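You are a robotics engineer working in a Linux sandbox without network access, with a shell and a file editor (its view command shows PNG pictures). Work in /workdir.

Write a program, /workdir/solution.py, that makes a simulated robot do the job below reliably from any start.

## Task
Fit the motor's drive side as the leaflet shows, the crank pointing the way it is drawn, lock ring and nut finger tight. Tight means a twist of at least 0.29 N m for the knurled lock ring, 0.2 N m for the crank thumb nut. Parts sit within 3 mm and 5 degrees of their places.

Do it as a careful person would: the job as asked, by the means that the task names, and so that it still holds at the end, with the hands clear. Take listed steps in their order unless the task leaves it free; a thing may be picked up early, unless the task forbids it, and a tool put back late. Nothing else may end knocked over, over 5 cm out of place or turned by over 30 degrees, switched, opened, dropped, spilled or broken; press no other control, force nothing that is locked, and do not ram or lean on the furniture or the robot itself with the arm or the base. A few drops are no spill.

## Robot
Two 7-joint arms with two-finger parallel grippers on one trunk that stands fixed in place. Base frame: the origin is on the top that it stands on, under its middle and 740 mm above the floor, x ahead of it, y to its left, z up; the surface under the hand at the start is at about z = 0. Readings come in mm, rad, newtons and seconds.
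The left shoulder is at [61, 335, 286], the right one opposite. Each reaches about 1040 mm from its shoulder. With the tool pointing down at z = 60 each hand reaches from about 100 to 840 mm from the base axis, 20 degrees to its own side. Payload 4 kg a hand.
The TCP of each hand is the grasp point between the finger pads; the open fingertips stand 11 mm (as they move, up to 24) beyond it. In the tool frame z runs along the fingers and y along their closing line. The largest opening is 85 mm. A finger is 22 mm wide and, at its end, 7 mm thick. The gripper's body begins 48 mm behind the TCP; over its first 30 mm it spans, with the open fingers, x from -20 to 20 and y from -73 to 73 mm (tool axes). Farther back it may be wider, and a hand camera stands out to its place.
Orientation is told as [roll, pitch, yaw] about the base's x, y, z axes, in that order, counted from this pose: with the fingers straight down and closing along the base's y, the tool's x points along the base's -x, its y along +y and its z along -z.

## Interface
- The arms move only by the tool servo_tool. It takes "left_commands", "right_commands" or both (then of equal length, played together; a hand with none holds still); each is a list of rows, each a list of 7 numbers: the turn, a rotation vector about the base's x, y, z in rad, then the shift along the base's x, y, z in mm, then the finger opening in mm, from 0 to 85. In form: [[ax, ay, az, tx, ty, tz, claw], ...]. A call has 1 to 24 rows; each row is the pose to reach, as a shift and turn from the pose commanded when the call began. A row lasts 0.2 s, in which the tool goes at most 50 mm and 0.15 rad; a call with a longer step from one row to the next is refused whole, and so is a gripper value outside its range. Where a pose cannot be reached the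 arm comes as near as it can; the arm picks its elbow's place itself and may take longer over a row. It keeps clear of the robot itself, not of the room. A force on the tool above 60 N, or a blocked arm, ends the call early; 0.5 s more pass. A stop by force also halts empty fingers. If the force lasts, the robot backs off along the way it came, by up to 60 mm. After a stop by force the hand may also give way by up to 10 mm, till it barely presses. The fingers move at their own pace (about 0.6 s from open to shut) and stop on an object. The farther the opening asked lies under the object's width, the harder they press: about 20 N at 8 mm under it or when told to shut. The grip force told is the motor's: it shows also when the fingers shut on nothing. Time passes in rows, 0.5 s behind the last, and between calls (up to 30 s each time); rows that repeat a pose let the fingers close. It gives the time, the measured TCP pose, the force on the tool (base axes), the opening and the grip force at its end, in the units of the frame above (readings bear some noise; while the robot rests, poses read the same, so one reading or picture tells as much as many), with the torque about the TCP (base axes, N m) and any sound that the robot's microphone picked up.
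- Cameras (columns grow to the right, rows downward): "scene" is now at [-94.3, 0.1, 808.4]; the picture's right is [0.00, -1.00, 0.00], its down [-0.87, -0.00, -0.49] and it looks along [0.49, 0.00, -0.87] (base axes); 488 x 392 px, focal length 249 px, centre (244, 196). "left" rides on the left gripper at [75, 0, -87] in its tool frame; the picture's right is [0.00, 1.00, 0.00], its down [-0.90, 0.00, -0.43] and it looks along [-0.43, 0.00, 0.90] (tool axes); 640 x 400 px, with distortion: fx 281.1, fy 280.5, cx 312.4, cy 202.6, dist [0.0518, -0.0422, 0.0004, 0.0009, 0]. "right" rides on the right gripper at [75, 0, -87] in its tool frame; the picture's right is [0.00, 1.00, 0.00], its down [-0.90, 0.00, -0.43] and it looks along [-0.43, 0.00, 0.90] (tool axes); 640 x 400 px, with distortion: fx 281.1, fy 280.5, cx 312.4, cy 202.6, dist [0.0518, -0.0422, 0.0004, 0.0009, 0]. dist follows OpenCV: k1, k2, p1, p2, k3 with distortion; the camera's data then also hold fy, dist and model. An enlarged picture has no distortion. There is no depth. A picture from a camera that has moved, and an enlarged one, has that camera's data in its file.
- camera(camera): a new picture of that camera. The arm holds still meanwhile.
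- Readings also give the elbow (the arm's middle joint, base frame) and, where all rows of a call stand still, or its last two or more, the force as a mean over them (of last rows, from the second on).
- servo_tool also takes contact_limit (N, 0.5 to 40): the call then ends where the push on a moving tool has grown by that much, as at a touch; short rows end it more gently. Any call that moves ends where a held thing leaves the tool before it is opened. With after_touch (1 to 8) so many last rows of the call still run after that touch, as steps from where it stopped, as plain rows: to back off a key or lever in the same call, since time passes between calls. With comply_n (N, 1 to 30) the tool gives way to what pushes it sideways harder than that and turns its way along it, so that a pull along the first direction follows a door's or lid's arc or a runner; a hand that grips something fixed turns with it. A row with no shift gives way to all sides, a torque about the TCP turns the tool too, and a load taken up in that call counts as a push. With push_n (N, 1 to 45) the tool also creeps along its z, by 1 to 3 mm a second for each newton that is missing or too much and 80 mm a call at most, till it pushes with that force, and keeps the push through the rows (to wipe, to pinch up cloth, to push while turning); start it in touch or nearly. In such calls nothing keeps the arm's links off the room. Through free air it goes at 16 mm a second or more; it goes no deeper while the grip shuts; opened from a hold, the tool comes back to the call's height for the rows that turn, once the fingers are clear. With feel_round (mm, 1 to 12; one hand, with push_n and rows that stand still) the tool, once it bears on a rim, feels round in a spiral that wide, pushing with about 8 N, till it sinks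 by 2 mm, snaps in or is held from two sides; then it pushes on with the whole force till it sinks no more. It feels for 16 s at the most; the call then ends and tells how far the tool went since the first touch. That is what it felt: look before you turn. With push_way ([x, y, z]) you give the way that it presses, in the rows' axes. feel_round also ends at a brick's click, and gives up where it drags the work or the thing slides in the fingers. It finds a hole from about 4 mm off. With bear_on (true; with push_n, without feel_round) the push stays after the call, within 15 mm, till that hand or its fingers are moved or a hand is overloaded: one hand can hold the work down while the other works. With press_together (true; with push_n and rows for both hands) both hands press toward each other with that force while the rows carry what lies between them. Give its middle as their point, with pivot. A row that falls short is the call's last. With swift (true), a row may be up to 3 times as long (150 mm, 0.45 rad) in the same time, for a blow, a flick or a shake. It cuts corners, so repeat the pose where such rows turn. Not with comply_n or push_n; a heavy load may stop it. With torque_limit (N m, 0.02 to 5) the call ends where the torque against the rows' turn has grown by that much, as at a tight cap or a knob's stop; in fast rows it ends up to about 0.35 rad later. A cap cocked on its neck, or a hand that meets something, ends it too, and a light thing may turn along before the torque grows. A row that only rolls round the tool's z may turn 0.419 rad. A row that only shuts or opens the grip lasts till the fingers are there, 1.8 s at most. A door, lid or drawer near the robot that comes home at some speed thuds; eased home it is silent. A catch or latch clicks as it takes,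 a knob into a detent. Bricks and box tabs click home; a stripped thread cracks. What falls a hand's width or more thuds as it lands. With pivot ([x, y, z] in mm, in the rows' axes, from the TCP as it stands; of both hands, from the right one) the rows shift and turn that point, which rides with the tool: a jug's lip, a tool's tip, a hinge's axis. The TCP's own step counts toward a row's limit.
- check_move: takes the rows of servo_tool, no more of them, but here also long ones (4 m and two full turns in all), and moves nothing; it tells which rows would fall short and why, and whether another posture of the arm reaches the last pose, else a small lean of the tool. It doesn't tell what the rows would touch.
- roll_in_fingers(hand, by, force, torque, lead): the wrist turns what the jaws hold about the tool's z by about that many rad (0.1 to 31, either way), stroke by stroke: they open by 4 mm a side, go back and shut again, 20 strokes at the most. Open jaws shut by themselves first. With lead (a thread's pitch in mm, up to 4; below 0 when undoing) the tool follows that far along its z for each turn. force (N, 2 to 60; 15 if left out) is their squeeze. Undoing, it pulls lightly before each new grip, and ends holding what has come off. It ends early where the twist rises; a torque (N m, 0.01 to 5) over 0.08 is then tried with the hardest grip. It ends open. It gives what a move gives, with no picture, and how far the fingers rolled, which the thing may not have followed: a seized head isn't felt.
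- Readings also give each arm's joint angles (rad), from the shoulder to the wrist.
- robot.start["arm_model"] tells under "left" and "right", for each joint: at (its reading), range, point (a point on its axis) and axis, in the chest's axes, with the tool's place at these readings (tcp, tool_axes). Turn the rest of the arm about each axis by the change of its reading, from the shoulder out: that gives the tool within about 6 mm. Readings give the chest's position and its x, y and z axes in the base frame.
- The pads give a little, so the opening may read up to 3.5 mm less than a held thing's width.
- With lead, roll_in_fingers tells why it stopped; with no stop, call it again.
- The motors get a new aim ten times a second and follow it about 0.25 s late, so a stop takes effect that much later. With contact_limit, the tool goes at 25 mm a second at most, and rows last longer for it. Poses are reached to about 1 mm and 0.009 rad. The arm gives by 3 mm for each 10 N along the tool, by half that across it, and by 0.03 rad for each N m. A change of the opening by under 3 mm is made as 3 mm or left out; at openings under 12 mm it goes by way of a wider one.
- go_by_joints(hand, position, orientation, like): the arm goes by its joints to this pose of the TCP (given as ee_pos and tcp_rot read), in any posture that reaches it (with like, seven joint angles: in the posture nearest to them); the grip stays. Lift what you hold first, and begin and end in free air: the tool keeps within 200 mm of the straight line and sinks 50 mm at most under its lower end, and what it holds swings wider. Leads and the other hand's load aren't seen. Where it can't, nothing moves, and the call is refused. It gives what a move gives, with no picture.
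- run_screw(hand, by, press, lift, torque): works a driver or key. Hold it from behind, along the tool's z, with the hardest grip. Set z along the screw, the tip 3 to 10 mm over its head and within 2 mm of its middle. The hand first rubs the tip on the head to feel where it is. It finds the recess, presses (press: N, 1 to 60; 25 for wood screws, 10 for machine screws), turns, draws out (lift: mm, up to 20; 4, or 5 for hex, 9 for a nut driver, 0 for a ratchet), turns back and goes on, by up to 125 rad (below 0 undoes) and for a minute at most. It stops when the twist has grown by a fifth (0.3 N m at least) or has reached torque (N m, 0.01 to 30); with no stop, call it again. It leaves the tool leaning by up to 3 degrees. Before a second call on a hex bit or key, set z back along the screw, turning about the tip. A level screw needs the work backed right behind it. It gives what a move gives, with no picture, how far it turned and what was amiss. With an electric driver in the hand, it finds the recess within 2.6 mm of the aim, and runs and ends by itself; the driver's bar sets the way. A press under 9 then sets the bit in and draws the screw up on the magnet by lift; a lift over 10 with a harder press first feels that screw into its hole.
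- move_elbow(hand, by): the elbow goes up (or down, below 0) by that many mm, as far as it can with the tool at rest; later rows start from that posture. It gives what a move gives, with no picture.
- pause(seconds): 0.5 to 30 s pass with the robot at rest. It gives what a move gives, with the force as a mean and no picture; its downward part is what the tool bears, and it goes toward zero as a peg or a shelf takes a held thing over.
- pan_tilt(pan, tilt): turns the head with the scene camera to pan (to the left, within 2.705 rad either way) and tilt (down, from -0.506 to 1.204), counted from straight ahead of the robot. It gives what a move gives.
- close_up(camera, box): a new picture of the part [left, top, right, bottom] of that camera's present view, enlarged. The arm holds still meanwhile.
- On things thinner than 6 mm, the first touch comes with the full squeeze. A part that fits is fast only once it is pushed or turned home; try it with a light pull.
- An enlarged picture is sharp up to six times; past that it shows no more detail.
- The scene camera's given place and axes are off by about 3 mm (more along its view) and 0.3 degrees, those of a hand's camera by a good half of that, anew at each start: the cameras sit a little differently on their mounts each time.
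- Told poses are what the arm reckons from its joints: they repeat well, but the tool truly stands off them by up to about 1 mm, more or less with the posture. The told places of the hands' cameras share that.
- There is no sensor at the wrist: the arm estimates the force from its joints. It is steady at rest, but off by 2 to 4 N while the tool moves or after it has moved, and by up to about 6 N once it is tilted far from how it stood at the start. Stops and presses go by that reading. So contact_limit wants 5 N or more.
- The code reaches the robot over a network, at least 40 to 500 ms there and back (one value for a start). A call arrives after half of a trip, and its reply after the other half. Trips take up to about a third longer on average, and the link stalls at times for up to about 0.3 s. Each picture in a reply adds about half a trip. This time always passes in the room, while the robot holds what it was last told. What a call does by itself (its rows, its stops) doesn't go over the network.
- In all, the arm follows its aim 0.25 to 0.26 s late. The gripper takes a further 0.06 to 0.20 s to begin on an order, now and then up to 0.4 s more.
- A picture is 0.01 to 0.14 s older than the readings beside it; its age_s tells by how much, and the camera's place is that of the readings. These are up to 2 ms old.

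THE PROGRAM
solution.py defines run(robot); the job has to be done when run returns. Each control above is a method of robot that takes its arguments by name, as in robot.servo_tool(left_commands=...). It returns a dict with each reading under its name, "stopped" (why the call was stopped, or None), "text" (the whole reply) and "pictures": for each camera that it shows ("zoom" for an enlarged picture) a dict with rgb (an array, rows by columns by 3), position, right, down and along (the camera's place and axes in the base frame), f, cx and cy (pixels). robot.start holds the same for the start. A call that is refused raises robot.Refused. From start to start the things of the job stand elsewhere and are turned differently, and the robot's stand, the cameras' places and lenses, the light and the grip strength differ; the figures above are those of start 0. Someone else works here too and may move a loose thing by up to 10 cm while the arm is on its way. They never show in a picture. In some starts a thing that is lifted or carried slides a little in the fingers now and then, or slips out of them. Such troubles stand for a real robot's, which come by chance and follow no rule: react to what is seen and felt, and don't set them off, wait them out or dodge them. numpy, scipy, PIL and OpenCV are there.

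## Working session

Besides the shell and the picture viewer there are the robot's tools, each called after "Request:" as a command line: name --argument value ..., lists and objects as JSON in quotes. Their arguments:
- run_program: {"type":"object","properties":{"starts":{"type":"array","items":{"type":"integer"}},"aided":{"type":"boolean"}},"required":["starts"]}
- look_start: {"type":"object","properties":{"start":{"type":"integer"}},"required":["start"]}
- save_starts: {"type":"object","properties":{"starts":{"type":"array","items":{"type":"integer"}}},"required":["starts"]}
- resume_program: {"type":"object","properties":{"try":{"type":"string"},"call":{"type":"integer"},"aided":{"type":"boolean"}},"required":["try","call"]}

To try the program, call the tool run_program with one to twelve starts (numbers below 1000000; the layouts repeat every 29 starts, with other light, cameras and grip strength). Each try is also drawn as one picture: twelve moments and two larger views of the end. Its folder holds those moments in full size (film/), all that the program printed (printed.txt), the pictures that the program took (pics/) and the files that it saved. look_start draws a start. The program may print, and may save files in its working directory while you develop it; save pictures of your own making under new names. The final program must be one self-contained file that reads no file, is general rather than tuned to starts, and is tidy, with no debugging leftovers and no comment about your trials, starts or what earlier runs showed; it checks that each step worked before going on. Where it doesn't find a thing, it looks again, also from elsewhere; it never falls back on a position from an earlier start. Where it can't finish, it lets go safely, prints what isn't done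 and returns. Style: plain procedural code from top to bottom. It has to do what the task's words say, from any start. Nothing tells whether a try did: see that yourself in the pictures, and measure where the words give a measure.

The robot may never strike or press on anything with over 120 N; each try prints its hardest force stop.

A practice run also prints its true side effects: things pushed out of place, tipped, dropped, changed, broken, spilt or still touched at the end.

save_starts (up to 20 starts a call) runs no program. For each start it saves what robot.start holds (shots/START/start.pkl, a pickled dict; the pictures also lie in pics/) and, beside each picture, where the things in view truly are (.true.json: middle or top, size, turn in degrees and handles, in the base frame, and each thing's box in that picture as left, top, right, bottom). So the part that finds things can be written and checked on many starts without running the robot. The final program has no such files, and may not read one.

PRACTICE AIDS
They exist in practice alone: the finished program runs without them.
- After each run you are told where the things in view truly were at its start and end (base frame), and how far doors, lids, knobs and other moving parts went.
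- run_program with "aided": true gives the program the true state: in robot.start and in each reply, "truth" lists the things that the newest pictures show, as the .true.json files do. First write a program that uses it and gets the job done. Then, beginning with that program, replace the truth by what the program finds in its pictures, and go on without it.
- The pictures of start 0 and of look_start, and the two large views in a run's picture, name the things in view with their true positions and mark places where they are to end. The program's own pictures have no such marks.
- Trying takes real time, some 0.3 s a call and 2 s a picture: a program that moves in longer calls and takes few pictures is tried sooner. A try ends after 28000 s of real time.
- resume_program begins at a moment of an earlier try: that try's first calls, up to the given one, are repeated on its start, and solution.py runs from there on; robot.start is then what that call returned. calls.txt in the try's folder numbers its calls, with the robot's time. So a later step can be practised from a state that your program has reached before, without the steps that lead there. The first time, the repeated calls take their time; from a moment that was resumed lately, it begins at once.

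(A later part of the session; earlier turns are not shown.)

```bash
cd /workdir; cat src/s2_pic.py src/s3_shape.py src/s3_fit.py
```

```text
# ---------------------------------------------------------------- pictures

def project(picture, points):
    """Pixel columns and rows of points; whole numbers are the pixels' middles."""
    rays = np.asarray(points, float) - picture["position"]
    depth = np.maximum(rays @ picture["along"], 1.0)
    x, y = rays @ picture["right"] / depth, rays @ picture["down"] / depth
    if picture.get("dist") is not None:
        square = np.minimum(x * x + y * y, 2.0)
        bulge = 1 + picture["dist"][0] * square + picture["dist"][1] * square ** 2
        x, y = x * bulge, y * bulge
    return np.stack([picture["cx"] + picture["f"] * x, picture["cy"] + picture.get("fy", picture["f"]) * y], -1) - 0.5


def lens_of(camera):
    """Where a camera is and how it sees, without taking a picture."""
    lens = dict(now["lenses"][camera])
    if camera in HANDS:
        ride = tool(camera) @ np.linalg.inv(now["start tools"][camera])
        lens["position"] = apply(ride, lens["position"])
        for axis in ("right", "down", "along"):
            lens[axis] = ride[:3, :3] @ lens[axis]
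    return lens


def look(camera, points):
    """An enlarged picture that takes in these points, as far as the camera sees them."""
    lens = lens_of(camera)
    size = np.array(lens["rgb"].shape[1::-1], float)
    pixels = np.clip(project(lens, points), 0, size)
    low, high = pixels.min(0), pixels.max(0)
    half = size / 2 * np.clip(((high - low) / size).max(), 1 / 6, 1)
    middle = np.clip((low + high) / 2, half, size - half)
    box = [int(round(edge)) for edge in (*(middle - half), *(middle + half))]
    picture = dict(call("close_up", camera=camera, box=box)["pictures"]["zoom"])
    axes = tool(camera)[:3, :3] if camera in HANDS else np.eye(3)
    picture["position"] = picture["position"] + axes @ now["camera error"][camera]
    if camera in HANDS:
        picture["fingers"] = np.zeros(picture["rgb"].shape[:2], np.uint8)
        for finger in apply(tool(camera), hand_points(now[camera + "_opening"])[:24]).reshape(2, 12, 3):
            cv2.fillConvexPoly(picture["fingers"], cv2.convexHull(project(picture, finger).astype(np.int32)), 1)
    note(pic=picture, cam=camera)
    return picture


def drum(middle, radius, low, high):
    """Points round an upright drum."""
    angles = np.arange(12) * np.pi / 6
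    return np.array([[middle[0] + radius * np.cos(a), middle[1] + radius * np.sin(a), z]
                     for a in angles for z in (low, high)])


# ---------------------------------------------------------------- shapes, as the edges that a camera sees

def shape(points=np.zeros((0, 3)), tangents=np.zeros((0, 3)), solids=()):
    return {"points": np.asarray(points, float), "tangents": np.asarray(tangents, float), "solids": list(solids)}


def joined(*shapes):
    return shape(np.vstack([each["points"] for each in shapes]), np.vstack([each["tangents"] for each in shapes]),
                 [solid for each in shapes for solid in each["solids"]])


def placed(frame, each):
    back = np.linalg.inv(frame)
    return shape(apply(frame, each["points"]), each["tangents"] @ frame[:3, :3].T,
                 [(solid[0] @ back, *solid[1:]) for solid in each["solids"]])


def around(count, each):
    return joined(*[placed(turn(z=2 * np.pi * k / count), each) for k in range(count)])


def stroke(start, end, count):
    start, way = np.array(start, float), np.subtract(end, start)
    return shape(start + np.outer((np.arange(count) + 0.5) / count, way), np.tile(way / np.linalg.norm(way), (count, 1)))


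def bow(radius, z, first, last, count):
    angles = np.radians(first + (last - first) * (np.arange(count) + 0.5) / count)
    cos, sin = np.cos(angles), np.sin(angles)
    return shape(np.column_stack([radius * cos, radius * sin, np.full(count, z)]), np.column_stack([-sin, cos, 0 * cos]))


def mirrored(each):
    return joined(each, placed(np.diag([1.0, -1.0, 1.0, 1.0]), each))


def rim(radius, z, sides=0):
    """A circle, or a polygon with a flat towards x at this distance from its middle."""
    if not sides:
        return bow(radius, z, 0, 360, 12 * int(np.clip(radius // 5 + 2, 1 if radius < 3.5 else 2, 8)))
    half = 0.9 * radius * np.tan(np.pi / sides)
    return around(sides, stroke((radius, -half, z), (radius, half, z), 8))


def solid(outer, low, high, sides=0, inner=0.0, inner_sides=0):
    """A prism that hides the edges behind it."""
    return shape(solids=[(np.eye(4), outer, sides, inner, inner_sides, low, high)])


def post(radius, low, high, sides=0, bevel=0.0):
    return joined(rim(radius - bevel, high, sides), rim(radius, low, sides), solid(radius - bevel, low, high, sides))


def tube(outer, inner, low, high, sides=0, bevel=0.0):
    return joined(rim(outer - bevel, high), rim(outer, low), rim(inner, high, sides), rim(inner, low, sides),
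                  solid(outer - max(bevel, 0), low, high, 0, inner, sides))


def spoked(hub_low, hub_top, inner, spoke_root, spoke_end):
    spokes = around(6, joined(mirrored(stroke(spoke_root, spoke_end, 8)), bow(inner, 1.5, 9, 51, 12)))
    return joined(tube(27.35, 18.85, hub_low, hub_top, sides=6), spokes)


def motor_shape():
    plate = joined(bow(66.0, 123.8, -103, 103, 48), placed(shift(-62.2), bow(51.6, 123.8, 103, 257, 24)),
                   mirrored(stroke((-15.3, 64.2, 123.8), (-74.2, 50.2, 123.8), 12)))
    screws = [placed(shift(x, y), rim(2.75, 128.7)) for x, y in ((50.5, 29.1), (10.1, 57.4), (-80.4, 39.6))]
    return joined(plate, mirrored(joined(*screws)), post(20.95, 127, 133.6), post(17.77, 133.6, HEX_TOP, sides=6),
                  post(16.3, HEX_TOP, THREAD_TOP), post(8.95, THREAD_TOP, SHAFT_TOP),
                  post(6.22, SHAFT_TOP, SQUARE_TOP, sides=4), post(4.0, SQUARE_TOP, STUD_TOP - 1), rim(2.95, STUD_TOP))


TOOTH = joined(mirrored(stroke((72.25, 2.55, 1.5), (73.25, 2.15, 1.5), 1)), bow(68.9, 1.5, 4.9, 5.1, 1))
SHAPES = {
    "motor": motor_shape(),
    "seal": tube(26.03, 21.33, 0.65, 8.65, bevel=0.4),
    "spacer": tube(26.03, 21.33, 0.65, 8.7, bevel=0.57),
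    "chainring": joined(spoked(13.1, 22.9, 61.4, (31, 7.6, 13.2), (58.4, 5.8, 3.0)), around(36, TOOTH),
                        solid(68, 0, 1.5, inner=61.5)),
    "guard": joined(spoked(12.3, 21.7, 65.9, (31, 8.35, 13.4), (62.9, 6.35, 4.3)), rim(82.1, 1.3),
                    solid(82, 0, 1.3, inner=66)),
    "lock ring": tube(23.2, 16.7, 0.1, 10.75),
    "bush": tube(13.97, 9.55, 0.5, 8.9, bevel=0.26),
    "crank": joined(tube(17.65, 6.6, 0.8, 17.2, sides=4), bow(16.25, 18, 0, 360, 24),
                    placed(shift(151.8), joined(rim(12.7, 16), rim(6.7, 16))),
                    mirrored(joined(stroke((20, 13.7, 14), (134, 10.4, 14), 20), stroke((20, 11.3, 16), (134, 8, 16), 8)))),
    "nut": joined(tube(13.65, 4.47, 3.9, 13.7), rim(4.47, 0)),
}


# ---------------------------------------------------------------- fitting shapes to pictures

def reach_across(points, sides):
    radius = np.hypot(points[..., 0], points[..., 1])
    return radius * np.cos(wrap(np.arctan2(points[..., 1], points[..., 0]), 2 * np.pi / sides)) if sides else radius


def hidden(points, eye, solids):
    """Which points have a solid between them and the eye."""
    rays = eye - points
    gone = np.zeros(len(points), bool)
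    for frame, outer, sides, inner, inner_sides, low, high in solids:
        start, way = apply(frame, points), rays @ frame[:3, :3].T
        rise = np.where(np.abs(way[:, 2]) < 1e-6, 1e-6, way[:, 2])
        ends = np.clip((np.array([[low + 0.1], [high - 0.1]]) - start[:, 2]) / rise, 0, 1)
        shares = ends[0] + np.linspace(0, 1, 7)[:, None] * (ends[1] - ends[0])
        samples = start + shares[..., None] * way
        inside = reach_across(samples, sides) < outer - 0.1
        if inner:
            inside &= reach_across(samples, inner_sides) > inner + 0.1
        gone |= inside.any(0) & (ends[0] != ends[1])
    return gone


def contrast(picture):
    """The picture's colour gradients, as the parts xx, xy and yy of their products, against the grain."""
    if "contrast" not in picture:
        smooth = cv2.GaussianBlur(np.log(picture["rgb"].astype(np.float32) + 25), (0, 0), 1.0)
        dx, dy = cv2.Sobel(smooth, -1, 1, 0) / 8, cv2.Sobel(smooth, -1, 0, 1) / 8
        products = np.dstack([(dx * dx).mean(2), (dx * dy).mean(2), (dy * dy).mean(2)])
        grain = np.percentile(np.sqrt(products[..., 0] + products[..., 2]), 40)
        picture["contrast"] = products / np.float32(2.2 * grain + 0.002) ** 2
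    return picture["contrast"]


def sample(image, pixels):
    pixels = pixels.astype(np.float32)
    return cv2.remap(image, pixels[..., 0], pixels[..., 1], cv2.INTER_LINEAR)


def seen_edges(picture, model, pose):
    """The points of a shape that the camera can see, and their tangents, in the shape's own frame."""
    each = placed(pose, model)
    pixels = project(picture, each["points"])
    keep = ((pixels > 3) & (pixels < np.array(picture["rgb"].shape[1::-1]) - 4)).all(1)
    keep &= ~hidden(each["points"], picture["position"], each["solids"] + picture.get("screens", []))
    if "fingers" in picture:
        keep &= sample(picture["fingers"], pixels[None])[0] == 0
    return model["points"][keep], model["tangents"][keep]


def drawn(picture, edges, pose):
    """Places in space, pixels and the pixels' normals of edge points."""
    points = apply(pose, edges[0])
    pixels = project(picture, points)
    along = project(picture, points + 0.1 * edges[1] @ pose[:3, :3].T) - pixels
    return points, pixels, along[:, ::-1] * [1, -1] / np.maximum(np.linalg.norm(along, axis=1, keepdims=True), 1e-9)


def pixels_per_mm(picture, point):
    return picture["f"] / max((point - picture["position"]) @ picture["along"], 20.0)


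def nearest_edges(picture, pixels, normals, spread):
    """For each point the likeliest sharp edge along its normal: how many pixels off, and how sure."""
    reach = int(2.5 * spread) + 5
    offsets = np.arange(-reach, reach + 1.0)
    products = sample(contrast(picture), pixels[:, None] + offsets[:, None] * normals[:, None])
    cos2, sin2 = normals[:, :1] ** 2 - normals[:, 1:] ** 2, 2 * normals[:, :1] * normals[:, 1:]
    aligned = (products[..., 0] - products[..., 2]) * cos2 + 2 * products[..., 1] * sin2
    strength = np.sqrt(np.maximum(2.5 * aligned - 1.5 * (products[..., 0] + products[..., 2]), 0))
    before, middle, after = strength[:, 2:-4], strength[:, 3:-3], strength[:, 4:-2]
    sharp = np.maximum(middle - 0.8 * np.minimum(strength[:, :-6], strength[:, 6:]), 0)
    sure = np.where((middle >= before) & (middle > after), sharp ** 2 / (sharp ** 2 + 1) * (0.8 + 0.2 * sharp / (sharp + 6)), 0)
    off = offsets[3:-3] + np.clip((after - before) / np.maximum(2 * (2 * middle - before - after), 1e-6), -0.5, 0.5)
    sure = sure * np.exp(-0.5 * (off / spread) ** 2)
    best = sure.argmax(1)[:, None]
    return np.take_along_axis(off, best, 1)[:, 0], np.take_along_axis(sure, best, 1)[:, 0]


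def refine(pictures, model, pose, doubt, spreads=(1.5, 1.0, 0.7, 0.5, 0.35, 0.25, 0.25), prior=None):
    """Draw a shape onto the pictures' edges. doubt: how far it may be from the prior, in mm and rad, by its axes.

    Gives the pose and the share of the shape's edges that lie on edges of the pictures.
    """
    prior = pose if prior is None else prior
    axes = np.kron(np.eye(2), prior[:3, :3])
    stiffness = axes @ np.diag(1 / np.square(doubt)) @ axes.T
    for count, spread in enumerate(spreads):
        if count % 3 == 0:
            edges = [seen_edges(picture, model, pose) for picture in pictures]
        weights = stiffness.copy()
        pull = stiffness @ np.concatenate([prior[:3, 3] - pose[:3, 3], turn_between(pose, prior)])
        shares = []
        for picture, seen in zip(pictures, edges):
            if len(seen[0]) < 12:
                continue
            points, pixels, normals = drawn(picture, seen, pose)
            scale = pixels_per_mm(picture, points.mean(0))
            off, sure = nearest_edges(picture, pixels, normals, np.hypot(spread * scale, 0.7))
            slope = np.column_stack([((project(picture, points + step) - pixels) * normals).sum(1) for step in np.eye(3)])
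            slope = np.hstack([slope, np.cross(points - pose[:3, 3], slope)])
            trust = sure * 40 / len(sure) / np.hypot(0.5 * spread * scale, 0.4) ** 2
            weights += slope.T @ (slope * trust[:, None])
            pull += slope.T @ (off * trust)
            shares.append(sure.mean() * min(1.0, len(sure) / (0.3 * len(model["points"]))))
        if not shares:
            return pose, 0.0
        step = np.linalg.solve(weights, pull)
        pose = shift(*pose[:3, 3] + step[:3]) @ turn(*step[3:]) @ shift(*-pose[:3, 3]) @ pose
    return pose, float(np.mean(shares))


def edge_field(picture):
    """Thin, sharp edges as complex numbers: their sureness, turned by twice their normal's angle."""
    if "field" not in picture:
        xx, xy, yy = np.moveaxis(contrast(picture), 2, 0)
        doubled = xx - yy + 2j * xy
        strength = np.sqrt(np.abs(doubled))
        normal = np.dstack([np.cos(np.angle(doubled) / 2), np.sin(np.angle(doubled) / 2)])
        grid = np.dstack(np.meshgrid(np.arange(xx.shape[1]), np.arange(xx.shape[0])))
        beside = {step: sample(strength, grid + step * normal) for step in (-3, -1, 1, 3)}
        sharp = np.maximum(strength - 0.8 * np.minimum(beside[-3], beside[3]), 0)
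        sure = np.where((strength >= beside[-1]) & (strength > beside[1]), sharp ** 2 / (sharp ** 2 + 1), 0)
        sure *= (0.7 + 0.3 * sharp / (sharp + 6)) / np.abs(normal).max(2)
        picture["field"] = (np.dstack([doubled.real, doubled.imag]) * (sure / (strength ** 2 + 1e-6))[..., None]).astype(np.float32)
    return picture["field"]


def slide(picture, model, poses, reach, blur=0.8, heed=1.0):
    """Slide each pose across the picture by up to reach mm; gives (score, pose) where it matches best."""
    scale = pixels_per_mm(picture, apply(poses[0], model["points"].mean(0)))
    shrink = min(1.0, 1.1 / (blur * scale))
    field = cv2.GaussianBlur(edge_field(picture) * np.float32(heed), (0, 0), blur * scale) * np.float32(2.5 * blur * scale)
    field = cv2.resize(field, None, fx=shrink, fy=shrink, interpolation=cv2.INTER_LINEAR)
    steps = int(reach * scale * shrink) + 1
    field = np.pad(field, ((steps + 1, steps + 1), (steps + 1, steps + 1), (0, 0)))
    found = []
    for pose in poses:
        edges = seen_edges(picture, model, pose)
        if len(edges[0]) < 12:
            continue
        points, pixels, normals = drawn(picture, edges, pose)
        column, row = np.round((pixels + 0.5) * shrink + 0.5).astype(int).T
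        stencil = np.zeros((np.ptp(row) + 1, np.ptp(column) + 1, 2), np.float32)
        np.add.at(stencil, (row - row.min(), column - column.min()),
                  np.column_stack([normals[:, 0] ** 2 - normals[:, 1] ** 2, 2 * normals[:, 0] * normals[:, 1]]))
        window = field[row.min():row.max() + 2 * steps + 1, column.min():column.max() + 2 * steps + 1]
        _, score, _, place = cv2.minMaxLoc(cv2.matchTemplate(window, stencil, cv2.TM_CCORR))
        middle = points.mean(0)
        goal = on_level(picture, project(picture, middle) + (np.array(place) - steps) / shrink, middle[2])
        found.append((score / max(len(row), 0.3 * len(model["points"])), shift(*goal - middle) @ pose))
    return sorted(found, key=lambda pair: -pair[0])


def on_level(picture, pixel, height):
    """The point at this height that an enlarged picture shows at this pixel."""
    ray = (picture["along"] + (pixel[0] + 0.5 - picture["cx"]) / picture["f"] * picture["right"]
           + (pixel[1] + 0.5 - picture["cy"]) / picture.get("fy", picture["f"]) * picture["down"])
    return picture["position"] + ray * (height - picture["position"][2]) / min(ray[2], -1e-3)


def match(picture, model, poses, reach, doubt, best=6):
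    """The pose near one of these that fits the picture best, and its share of matched edges."""
    fits = [refine([picture], model, pose, doubt) for _, pose in slide(picture, model, poses, reach)[:best]]
    return max(fits, key=lambda fit: fit[1], default=(poses[0], 0.0))
```

```bash
cd /workdir; cat src/s4_plan.py src/s5_find.py
```

```text
# ---------------------------------------------------------------- choosing a grip

def hand_points(opening):
    """Points on the outside of the fingers, the gripper's body, the camera and the wrist, in the tool frame."""
    tip, gap = tip_reach(opening), opening / 2
    points = [(x, side * y, z) for side in (-1, 1) for x in (-FINGER_HALF, 0, FINGER_HALF)
              for y, z in ((gap, tip), (gap + 7, tip), (gap + 9, tip - 22), (gap + 22, tip - 42))]
    points += [(x, y, z) for x in (-20, 20) for y in (-73, -36, 0, 36, 73) for z in (-48, -78)]
    points += [(x, y, z) for x, z in ((55, -78), (95, -95), (105, -120), (85, -170)) for y in (-24, 24)]
    points += [(45 * np.cos(a), 45 * np.sin(a), z) for a in np.arange(8) * np.pi / 4 for z in (-95, -150, -230, -310)]
    return np.array(points)


def block(frame, half_x, half_y, radius, top):
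    """An upright obstacle: a rectangle with a rounded margin, up to a height."""
    return frame[0, 3], frame[1, 3], yaw_of(frame), half_x, half_y, radius, top


def motor_blocks():
    spindle = now["spindle"]
    return [block(spindle @ shift(-30), 95, 70, 0, 30), block(spindle @ shift(-35), 35, 0, 64, PLATE_TOP),
            block(spindle, 0, 0, 85 if "chainring" in now["fitted"] else 27, 166), block(spindle, 0, 0, 18, STUD_TOP)]


def room_blocks():
    """The leaflet, the wall, the head's post and the arms' feet."""
    return ([block(now["spindle"] @ shift(-295, 220), 230, 85, 0, 270), block(now["spindle"] @ shift(SIDE_WALL + 60), 100, 900, 0, 2000),
             block(shift(-30), 50, 10, 35, 900)] + [block(shift(*shoulder(hand)), 0, 0, 55, 350) for hand in HANDS])


def part_block(name, pose):
    part = PARTS[name]
    half = part.get("length", 0) / 2
    top = apply(pose, [[0, 0, part["height"]], [2 * half, 0, part["height"]]])[:, 2].max()
    return block(pose @ shift(half, 0, part["height"] / 2), half, 0, part["radius"], top + part["radius"] * tilt_of(pose))


def blocks_but(name):
    others = [part_block(other, pose) for other, pose in now["places"].items() if other != name]
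    return motor_blocks() + room_blocks() + others


def distances(points, blocks):
    """From each point to each obstacle: beside it, and above it."""
    x, y, yaw, half_x, half_y, radius, top = np.array(blocks).T
    dx, dy = points[..., 0, None] - x, points[..., 1, None] - y
    along = np.abs(dx * np.cos(yaw) + dy * np.sin(yaw)) - half_x
    across = np.abs(dy * np.cos(yaw) - dx * np.sin(yaw)) - half_y
    beside = np.hypot(np.maximum(along, 0), np.maximum(across, 0)) + np.minimum(np.maximum(along, across), 0)
    return beside - radius, points[..., 2, None] - top


def clearance(points, blocks):
    return np.maximum(*distances(points, blocks)).min()


def board_block():
    return block(now["spindle"] @ shift(-25, -30), 360, 135, 0, BOARD_TOP)


def ground(points):
    """The height of the bench or the board under points, with a margin round the board."""
    return np.where(distances(points, [board_block()])[0][..., 0] < 2.0, BOARD_TOP, 0.0)


def grip_spots(name):
    """Frames on a part's underside at which the fingers can take it, and what each costs."""
    if name == "crank":
        return [(shift(along) @ turn(z=yaw), abs(along - 66) / 2 + (0 if 55 < along < 90 and yaw == 0 else 60))
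                for along in (66, 80, 45, 105) for yaw in (0, np.pi)]
    return [(turn(z=yaw), 0) for yaw in np.radians(np.arange(0, 360, 30 if name in SPOKED else 15))]


def grip_pose(name, pose, spot, lean):
    """The tool's pose for a grip that leans about the closing line, and how far the ground holds it up."""
    part = PARTS[name]
    rise = part["grip top"] - part["tips"] - 1
    slope = max(abs(np.tan(lean)), 1e-6)
    far_side = min(rise / slope, 2 * FINGER_HALF / np.cos(lean) - rise * slope)
    aside = np.sign(lean) * (FINGER_HALF * np.cos(lean) - (far_side - rise * slope) / 2)
    grip = (pose @ spot @ shift(-aside, 0, part["tips"] + FINGER_HALF * abs(np.sin(lean))) @ turn(y=lean) @ DOWN
            @ shift(z=-tip_reach(part["width"])))
    tips = apply(grip, np.vstack([hand_points(part["width"])[:24], hand_points(part["opening"])[:24]]))
    raised = max(0.0, (ground(tips) + 0.8 - tips[:, 2]).max())
    return shift(z=raised) @ grip, raised


def strain(hand, pose):
    """A cost for how near a pose lies to the ends of the arm's reach or to the other arm; infinite beyond them."""
    span = np.linalg.norm(apply(pose, [0, 0, -WRIST]) - shoulder(hand))
    _, bearing, _, roll = to_polar(hand, pose)[:4]
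    beside_other = np.linalg.norm(pose[:2, 3] - shoulder(OTHER[hand])[:2])
    elbow = shoulder(hand) + UPPER_ARM * np.sin(upright_joints(hand, pose)[1]) * np.array([np.cos(bearing), np.sin(bearing), 0])
    if not 250 < span < 720 or abs(roll) > 2.8 or abs(bearing) > 2.4 or beside_other < 170 or wall_room(elbow) < 105:
        return np.inf
    return (max(0, 285 - span) / 2 + max(0, span - 450) / 20 + 25 * max(0, abs(roll) - 1.9) + abs(roll)
            + max(0, 260 - beside_other) / 2 + max(0, -SIDE[hand] * pose[1, 3] - 170) / 2 + 2 * angle_gap(tool(hand), pose))


def crowding(points, blocks):
    """A cost for how near the hand's outline comes to obstacles; infinite if it would touch."""
    room = min(clearance(points, blocks), 3 * (points[24:] - ground(points[24:])[:, None])[:, 2].min())
    return np.inf if room < 1 else 12 * max(0, 9 - room) + 0.3 * max(0, 40 - room)


def swept_hand(opening):
    outline = hand_points(opening)
    return np.vstack([outline - [0, 0, back] for back in (0, 25, 60, LOOK_BACK)])


def grip_choices(name, pose):
    """Ways to take a part, as (cost, hand, tool pose)."""
    part = PARTS[name]
    blocks, outline = blocks_but(name), swept_hand(part["opening"])
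    choices = []
    for spot, spot_cost in grip_spots(name):
        for lean in np.radians([0, -12, 12, -24, 24, -36, 36, -46, 46, -58, 58, -70, 70]):
            grip, raised = grip_pose(name, pose, spot, lean)
            if tilt_of(grip) > 0.85 or raised > part["grip top"] - part["tips"] - 3:
                continue
            cost = max(spot_cost, 60 * (lean != 0)) + 25 * abs(lean) + 25 * tilt_of(grip) + 8 * raised + 30 * abs(grip[2, 1])
            cost += crowding(apply(grip, outline), blocks)
            for hand in HANDS if cost < np.inf else ():
                total = cost + max(strain(hand, grip), strain(hand, grip @ shift(z=-LOOK_BACK)))
                total += 40 * sum(hand == used and angle_gap(grip, failed) < 0.4 and gap(grip, failed) < 20
                                  for used, failed in now["failed grips"])
                choices.append((total, hand, grip))
    return choices


def outline_of(name, margin=0.0):
    """Points round a part, in its own frame."""
    part = PARTS[name]
    stations = np.linspace(0, part["length"], 5) if "length" in part else [0]
    return np.vstack([drum((x, 0), part["radius"] + margin, 0, part["height"]) for x in stations])


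def way_to(hand, pose, then=()):
    """A way to a pose, as low as may be, that the arm can go and on which hand and load touch nothing; or None."""
    name, hold = now["held"][hand] or (None, None)
    outline = hand_points(max(now["claw"][hand], now[hand + "_opening"]))
    outline = np.vstack([outline, apply(hold, outline_of(name))]) if name else outline
    blocks = blocks_but(name) + [block(np.eye(4), 2000, 2000, 0, BOARD_TOP)]
    least = min(clearance(apply(end, outline), blocks) for end in (tool(hand), pose))
    for height in (70, 100, 140, 200, 270, 330, 400):
        up, over, down = route(hand, pose, height)
        ends = [clearance(apply(end, outline), blocks) for end in ((up or [tool(hand)])[-1], (over or [pose])[-1])]
        rooms = [clearance(apply(step, outline), blocks) for step in over]
        short = gap(tool(hand), pose) < 15 and angle_gap(tool(hand), pose) < 0.1
        if short or min(rooms + ends) > (18 if height < 200 else min(18, max(min(ends), 4) - 1)):
            if all(clearance(apply(step, outline), blocks) > min(least, 3) - 2 for step in up + down):
                if in_reach(hand, up + over + down + [pose] + list(then)):
                    return up + over + down + [pose]
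    return None


def first_way(choices, then=lambda pose: ()):
    """Go to the cheapest of these (cost, hand, pose) that a way leads to; tells which it was."""
    refused = []
    for _, hand, pose in sorted((choice for choice in choices if choice[0] < np.inf), key=lambda choice: choice[0]):
        if len(refused) < 25 and not any(hand == used and angle_gap(pose, other) < 0.2 and gap(pose, other) < 30
                                         for used, other in refused):
            park(OTHER[hand])
            way = way_to(hand, pose, then(pose))
            if way:
                follow(hand, way)
                return hand, pose
            refused.append((hand, pose))
    raise Trouble("no way leads there")


def park(hand):
    """Bring an empty hand high up to its own side."""
    y = SIDE[hand] * max(SIDE[hand] * now["spindle"][1, 3] + 340, 290)
    poses = [shift(x, y, 380) @ turn(z=yaw * SIDE[hand] * np.pi / 2) @ DOWN for x in (330, 400) for yaw in (1, -1)]
    if min(gap(tool(hand), pose) for pose in poses) < 15:
        return
    for pose in sorted(poses, key=lambda pose: pose[0, 3] + abs(to_polar(hand, pose)[3] - present_polar(hand)[3])):
        way = way_to(hand, pose)
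        if way:
            follow(hand, way)
            break
    else:
        servo(hand, line(tool(hand), shift(z=max(0, 380 - tool(hand)[2, 3])) @ tool(hand)))
        by_joints(hand, poses[0])
    raise_elbow(hand)


# ---------------------------------------------------------------- finding things

def tints(picture):
    """Red and blue against green, as logarithms, with the camera's cast taken out."""
    if "tints" not in picture:
        logs = np.log(cv2.GaussianBlur(picture["rgb"].astype(np.float32), (0, 0), 0.8) + 4)
        ratios = logs[..., [0, 2]] - logs[..., 1:2]
        picture["tints"] = ratios - np.median(ratios, (0, 1))
    return picture["tints"]


def has_tint(name, ratios):
    return np.linalg.norm(ratios - PARTS[name]["tint"], axis=-1) < 0.22 + 0.25 * np.linalg.norm(PARTS[name]["tint"])


def right_colour(picture, name, pose):
    """Whether a part has its colour at this pose: on its top face, or on its wall, since the top may shine."""
    part = PARTS[name]
    for ring in [rim(part["face"], part["height"] - 0.3)] + [rim(part["radius"], part["height"] / 2)] * any(part["tint"]):
        points = apply(pose, seen_edges(picture, ring, pose)[0])
        if len(points) > 8 and has_tint(name, sample(tints(picture), project(picture, points)[None])[0]).mean() > 0.35:
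            return True
    return False


def from_above(picture, height):
    """The picture redrawn as if its camera looked straight down."""
    size = np.array(picture["rgb"].shape[1::-1])
    middle, eye = on_level(picture, size / 2, height), picture["position"]
    corners = np.array([on_level(picture, size * corner, height) for corner in ((0, 0), (0, 1), (1, 0), (1, 1))])
    scale = pixels_per_mm(picture, middle)
    low, high = np.maximum(corners.min(0), middle - 400 / scale), np.minimum(corners.max(0), middle + 400 / scale)
    x, y = np.meshgrid(np.arange(high[0], low[0], -1 / scale), np.arange(high[1], low[1], -1 / scale), indexing="ij")
    pixels = project(picture, np.dstack([x, y, np.full_like(x, height)])).astype(np.float32)
    return {"rgb": cv2.remap(picture["rgb"], pixels, None, cv2.INTER_LINEAR, borderMode=cv2.BORDER_REFLECT),
            "within": ((pixels > 2) & (pixels < size - 3)).all(2), "source": picture, "low": low, "high": high,
            "position": eye, "right": np.array([0, -1.0, 0]), "down": np.array([-1.0, 0, 0]), "along": np.array([0, 0, -1.0]),
            "f": scale * (eye[2] - height), "cx": (high[1] - eye[1]) * scale + 0.5, "cy": (high[0] - eye[0]) * scale + 0.5}


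def uncovered(view, blocks):
    """The pixels of a view that show none of these obstacles."""
    free = view["within"].astype(np.uint8)
    for x, y, yaw, half_x, half_y, radius, top in blocks:
        corners = apply(shift(x, y) @ turn(z=yaw), [(a * half_x, b * half_y, 0) for a in (-1, 1) for b in (-1, 1)])
        outline = np.vstack([drum(corner, radius + 2, 0, top if top < 0.6 * view["position"][2] else 0) for corner in corners])
        cv2.fillConvexPoly(free, cv2.convexHull(project(view, outline).astype(np.int32)), 0)
    return free


def middle_of(name):
    return np.array([PARTS[name].get("length", 0) / 2, 0, PARTS[name]["height"] / 2])


def postures(name):
    """The turns in which a part may lie."""
    if name in SPOKED or name == "crank":
        return [turn(z=yaw) for yaw in np.radians(np.arange(0, 60 if name in SPOKED else 360, 3))]
    return [np.eye(4)] + [turn(tilt * np.cos(way), tilt * np.sin(way)) for way in np.arange(8) * np.pi / 4
                          for tilt in PARTS[name]["tilt"] * np.array([0.5, 1.0])]


def sweep(view, model, poses, heed, blur):
    """Slide poses, given about the origin, over all of a view from above."""
    counts = np.ceil((view["high"] - view["low"])[:2] / (0.3 * view["position"][2])).astype(int)
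    cell = (view["high"] - view["low"])[:2] / counts
    found = []
    for index in np.ndindex(*counts):
        x, y = view["low"][:2] + cell * (np.array(index) + 0.5)
        (left, top), (right, bottom) = np.maximum(project(view, [[x + cell[0] / 2, y + cell[1] / 2, poses[0][2, 3]],
                                                                 [x - cell[0] / 2, y - cell[1] / 2, poses[0][2, 3]]]), 0).astype(int)
        if heed[top:bottom, left:right].any():
            found += slide(view, model, [shift(x, y) @ pose for pose in poses], cell.max() / 2, blur, heed[..., None])[:4]
    return sorted(found, key=lambda pair: -pair[0])


def search(name, views):
    """The likeliest pose of a part in these views from above, and how well it fits."""
    poses = [shift(z=(BOARD_TOP + PARTS[name]["height"]) / 2) @ posture @ shift(*-middle_of(name)) for posture in postures(name)]
    best = None, 0.0
    for view in views:
        coloured = cv2.morphologyEx(has_tint(name, tints(view)).astype(np.uint8), cv2.MORPH_OPEN, np.ones((2, 2)))
        heed = cv2.dilate(coloured & uncovered(view, blocks_but(name)), np.ones((7, 7)))
        for _, pose in sweep(view, SHAPES[name], poses, heed, 1.3 if PARTS[name]["tilt"] else 1.8)[:6]:
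            pose, share = refine([view["source"]], SHAPES[name], pose, [6, 6, 4, 0.1, 0.1, 0.1], (2.5, 2, 1.5, 1, 0.7, 0.5))
            if share > best[1] and right_colour(view["source"], name, pose):
                best = pose, share
    return best


def find_motor():
    """Find the spindle with the head's camera; its x is the way that the crank is to point."""
    poses = [turn(z=yaw) for yaw in np.radians(np.arange(0, 360, 6))]
    for pan in (None, 0.0, 0.5, -0.5):
        if pan is not None:
            now["lenses"]["scene"] = call("pan_tilt", pan=pan, tilt=1.0)["pictures"]["scene"]
        view = from_above(look("scene", drum((380, 500 * (pan or 0)), 340, PLATE_TOP, PLATE_TOP)), PLATE_TOP)
        for _, pose in sweep(view, SHAPES["motor"], poses, view["within"], 3.0)[:3]:
            pose = shift(*pose[:2, 3]) @ turn(z=yaw_of(pose))
            picture = look("scene", drum(pose[:2, 3], 130, PLATE_TOP, STUD_TOP))
            pose, share = match(picture, SHAPES["motor"], [pose @ turn(z=yaw) for yaw in np.radians(np.arange(-8, 9, 2))],
                                25, [5, 5, 1, 0.002, 0.002, 0.05])
            note("motor", pose, share)
            if share > 0.35:
                now["spindle"] = shift(*pose[:2, 3]) @ turn(z=yaw_of(pose))
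                return
    raise Trouble("the motor is not to be seen")


def calibrate(hand):
    """Look at the spindle from two opposite sides: the mean is its place, half the difference the camera's error."""
    now["camera error"][hand] = np.zeros(3)
    bearing = to_polar(hand, shift(*now["spindle"][:2, 3]) @ DOWN)[1]
    seen = []
    for side in np.array([1, -1]) * (np.sign(present_polar(hand)[3]) or 1):
        first_way([(0, hand, shift(*now["spindle"][:2, 3], OVER_SPINDLE) @ turn(z=bearing - side * np.pi / 2) @ DOWN)])
        picture = look(hand, drum(now["spindle"][:2, 3], 55, PLATE_TOP, STUD_TOP))
        pose = now["spindle"]
        for reach in (16, 4):
            pose, share = match(picture, SHAPES["motor"], [pose @ shift(z=z) for z in (0, -3, 3)], reach, [5, 5, 5, 0.002, 0.002, 0.03])
        note("calibrate " + hand, pose, share)
        if share < 0.3:
            raise Trouble("the %s hand does not see the spindle" % hand)
        seen.append(pose)
    place = (seen[0][:2, 3] + seen[1][:2, 3]) / 2
    now["camera error"][hand] = tool(hand)[:3, :3].T @ [*(place - seen[1][:2, 3]), -(seen[0][2, 3] + seen[1][2, 3]) / 2]
    now["camera error"]["scene"][:2] += place - now["spindle"][:2, 3]
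    now["spindle"] = now["spindle by"][hand] = shift(*place) @ turn(z=yaw_of(seen[0]) + wrap(yaw_of(seen[1]) - yaw_of(seen[0])) / 2)
    note("spindle " + hand, now["spindle"], error=now["camera error"][hand])


def outlooks():
    """Sets of pictures of the bench: from the head, then from the hands at more and more places."""
    y = now["spindle"][1, 3]
    for hand in HANDS:
        park(hand)
    yield [look("scene", drum((275, y + 25 + side * 240), 260, 0, 20)) for side in (-1, 1)]
    for x, aside, yaw in ((None, 0, 0), (300, 200, -1), (280, 380, 1), (450, 200, 1), (300, 60, 1), (450, 380, -1)):
        for hand in HANDS:
            if x is not None:
                try:
                    first_way([(0, hand, shift(x, y + SIDE[hand] * aside, 330) @ turn(z=yaw * SIDE[hand] * np.pi / 2) @ DOWN)])
                except Trouble:
                    continue
            yield [look(hand, apply(tool(hand), drum((10, side * 140), 190, tool(hand)[2, 3], tool(hand)[2, 3]))) for side in (-1, 1)]


def survey(wanted):
    """Find where the loose parts lie now; look on until the wanted ones are found."""
    missing = [name for name in FINDING_ORDER if name not in now["fitted"]]
    known, now["places"] = now["places"], {}
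    for pictures in outlooks():
        views = [from_above(picture, BOARD_TOP) for picture in pictures]
        for name in list(missing):
            pose, share = search(name, views)
            note("survey " + name, pose, share, name=name)
            if share > (0.33 if name == "spacer" else 0.38):
                middle = apply(pose, middle_of(name))
                now["places"][name] = (shift(*middle[:2], ground(apply(pose, outline_of(name))).max() + middle_of(name)[2])
                                       @ turn(z=0 if PARTS[name]["tilt"] else yaw_of(pose)) @ shift(*-middle_of(name)))
                missing.remove(name)
        if not set(missing) & set(wanted):
            break
    now["places"].update({name: known[name] for name in missing if name in known})


def sight(hand, name, pose, margin):
    """A close look at a part that should lie near this pose; gives its true pose."""
    picture = look(hand, apply(pose, outline_of(name, margin)))
    model, middle = SHAPES[name], shift(*apply(pose, middle_of(name)))
    if PARTS[name]["tilt"]:
        poses = [middle @ posture @ shift(*-middle_of(name)) for posture in postures(name)]
        flat = match(picture, model, [shift(z=z) @ poses[0] for z in (0, -5, 5)], margin, [5, 5, 5, 0.01, 0.01, 0.01])
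        tilted = match(picture, model, [pose] + poses, margin, [5, 5, 5, 0.15, 0.15, 0.15])
        pose, share = tilted if tilted[1] > 1.35 * flat[1] else flat
        pose = shift(*pose[:3, 3]) @ turn(*swing_to(pose[:3, 2]))
    else:
        turns = [turn(z=yaw) @ turn(y=pitch) for yaw in np.radians([0, -2, 2, -4, 4]) for pitch in (0, -0.07, 0.07)]
        about = pose @ shift(*middle_of(name))
        pose, share = match(picture, model, [about @ each @ shift(*-middle_of(name)) for each in turns], margin,
                            [5, 5, 6, 0.06, 0.06, 0.06])
    note("sight " + name, pose, share, name=name, colour=right_colour(picture, name, pose))
    if share < 0.33 or not right_colour(picture, name, pose):
        del now["places"][name]
        survey([name])
        raise Trouble("the %s is not where it was" % name)
    ends = apply(pose, [[0, 0, 0], [PARTS[name].get("length", 0), 0, 0]])
    inside = distances(ends.mean(0), [board_block()])[0][0]
    level = BOARD_TOP * (inside < 0 if abs(inside) > 8 else ends[:, 2].mean() > BOARD_TOP / 2)
    if tilt_of(pose) < 0.03 and np.abs(ends[:, 2] - level).max() < (7 if name == "nut" else 4):
        flat = shift(*on_level(picture, project(picture, pose[:3, 3]), level)) @ turn(z=yaw_of(pose))
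        pose = refine([picture], model, flat, [3, 3, 0.01, 1e-4, 1e-4, 1e-4 if PARTS[name]["tilt"] else 0.03])[0]
    now["places"][name] = pose
    return pose
```

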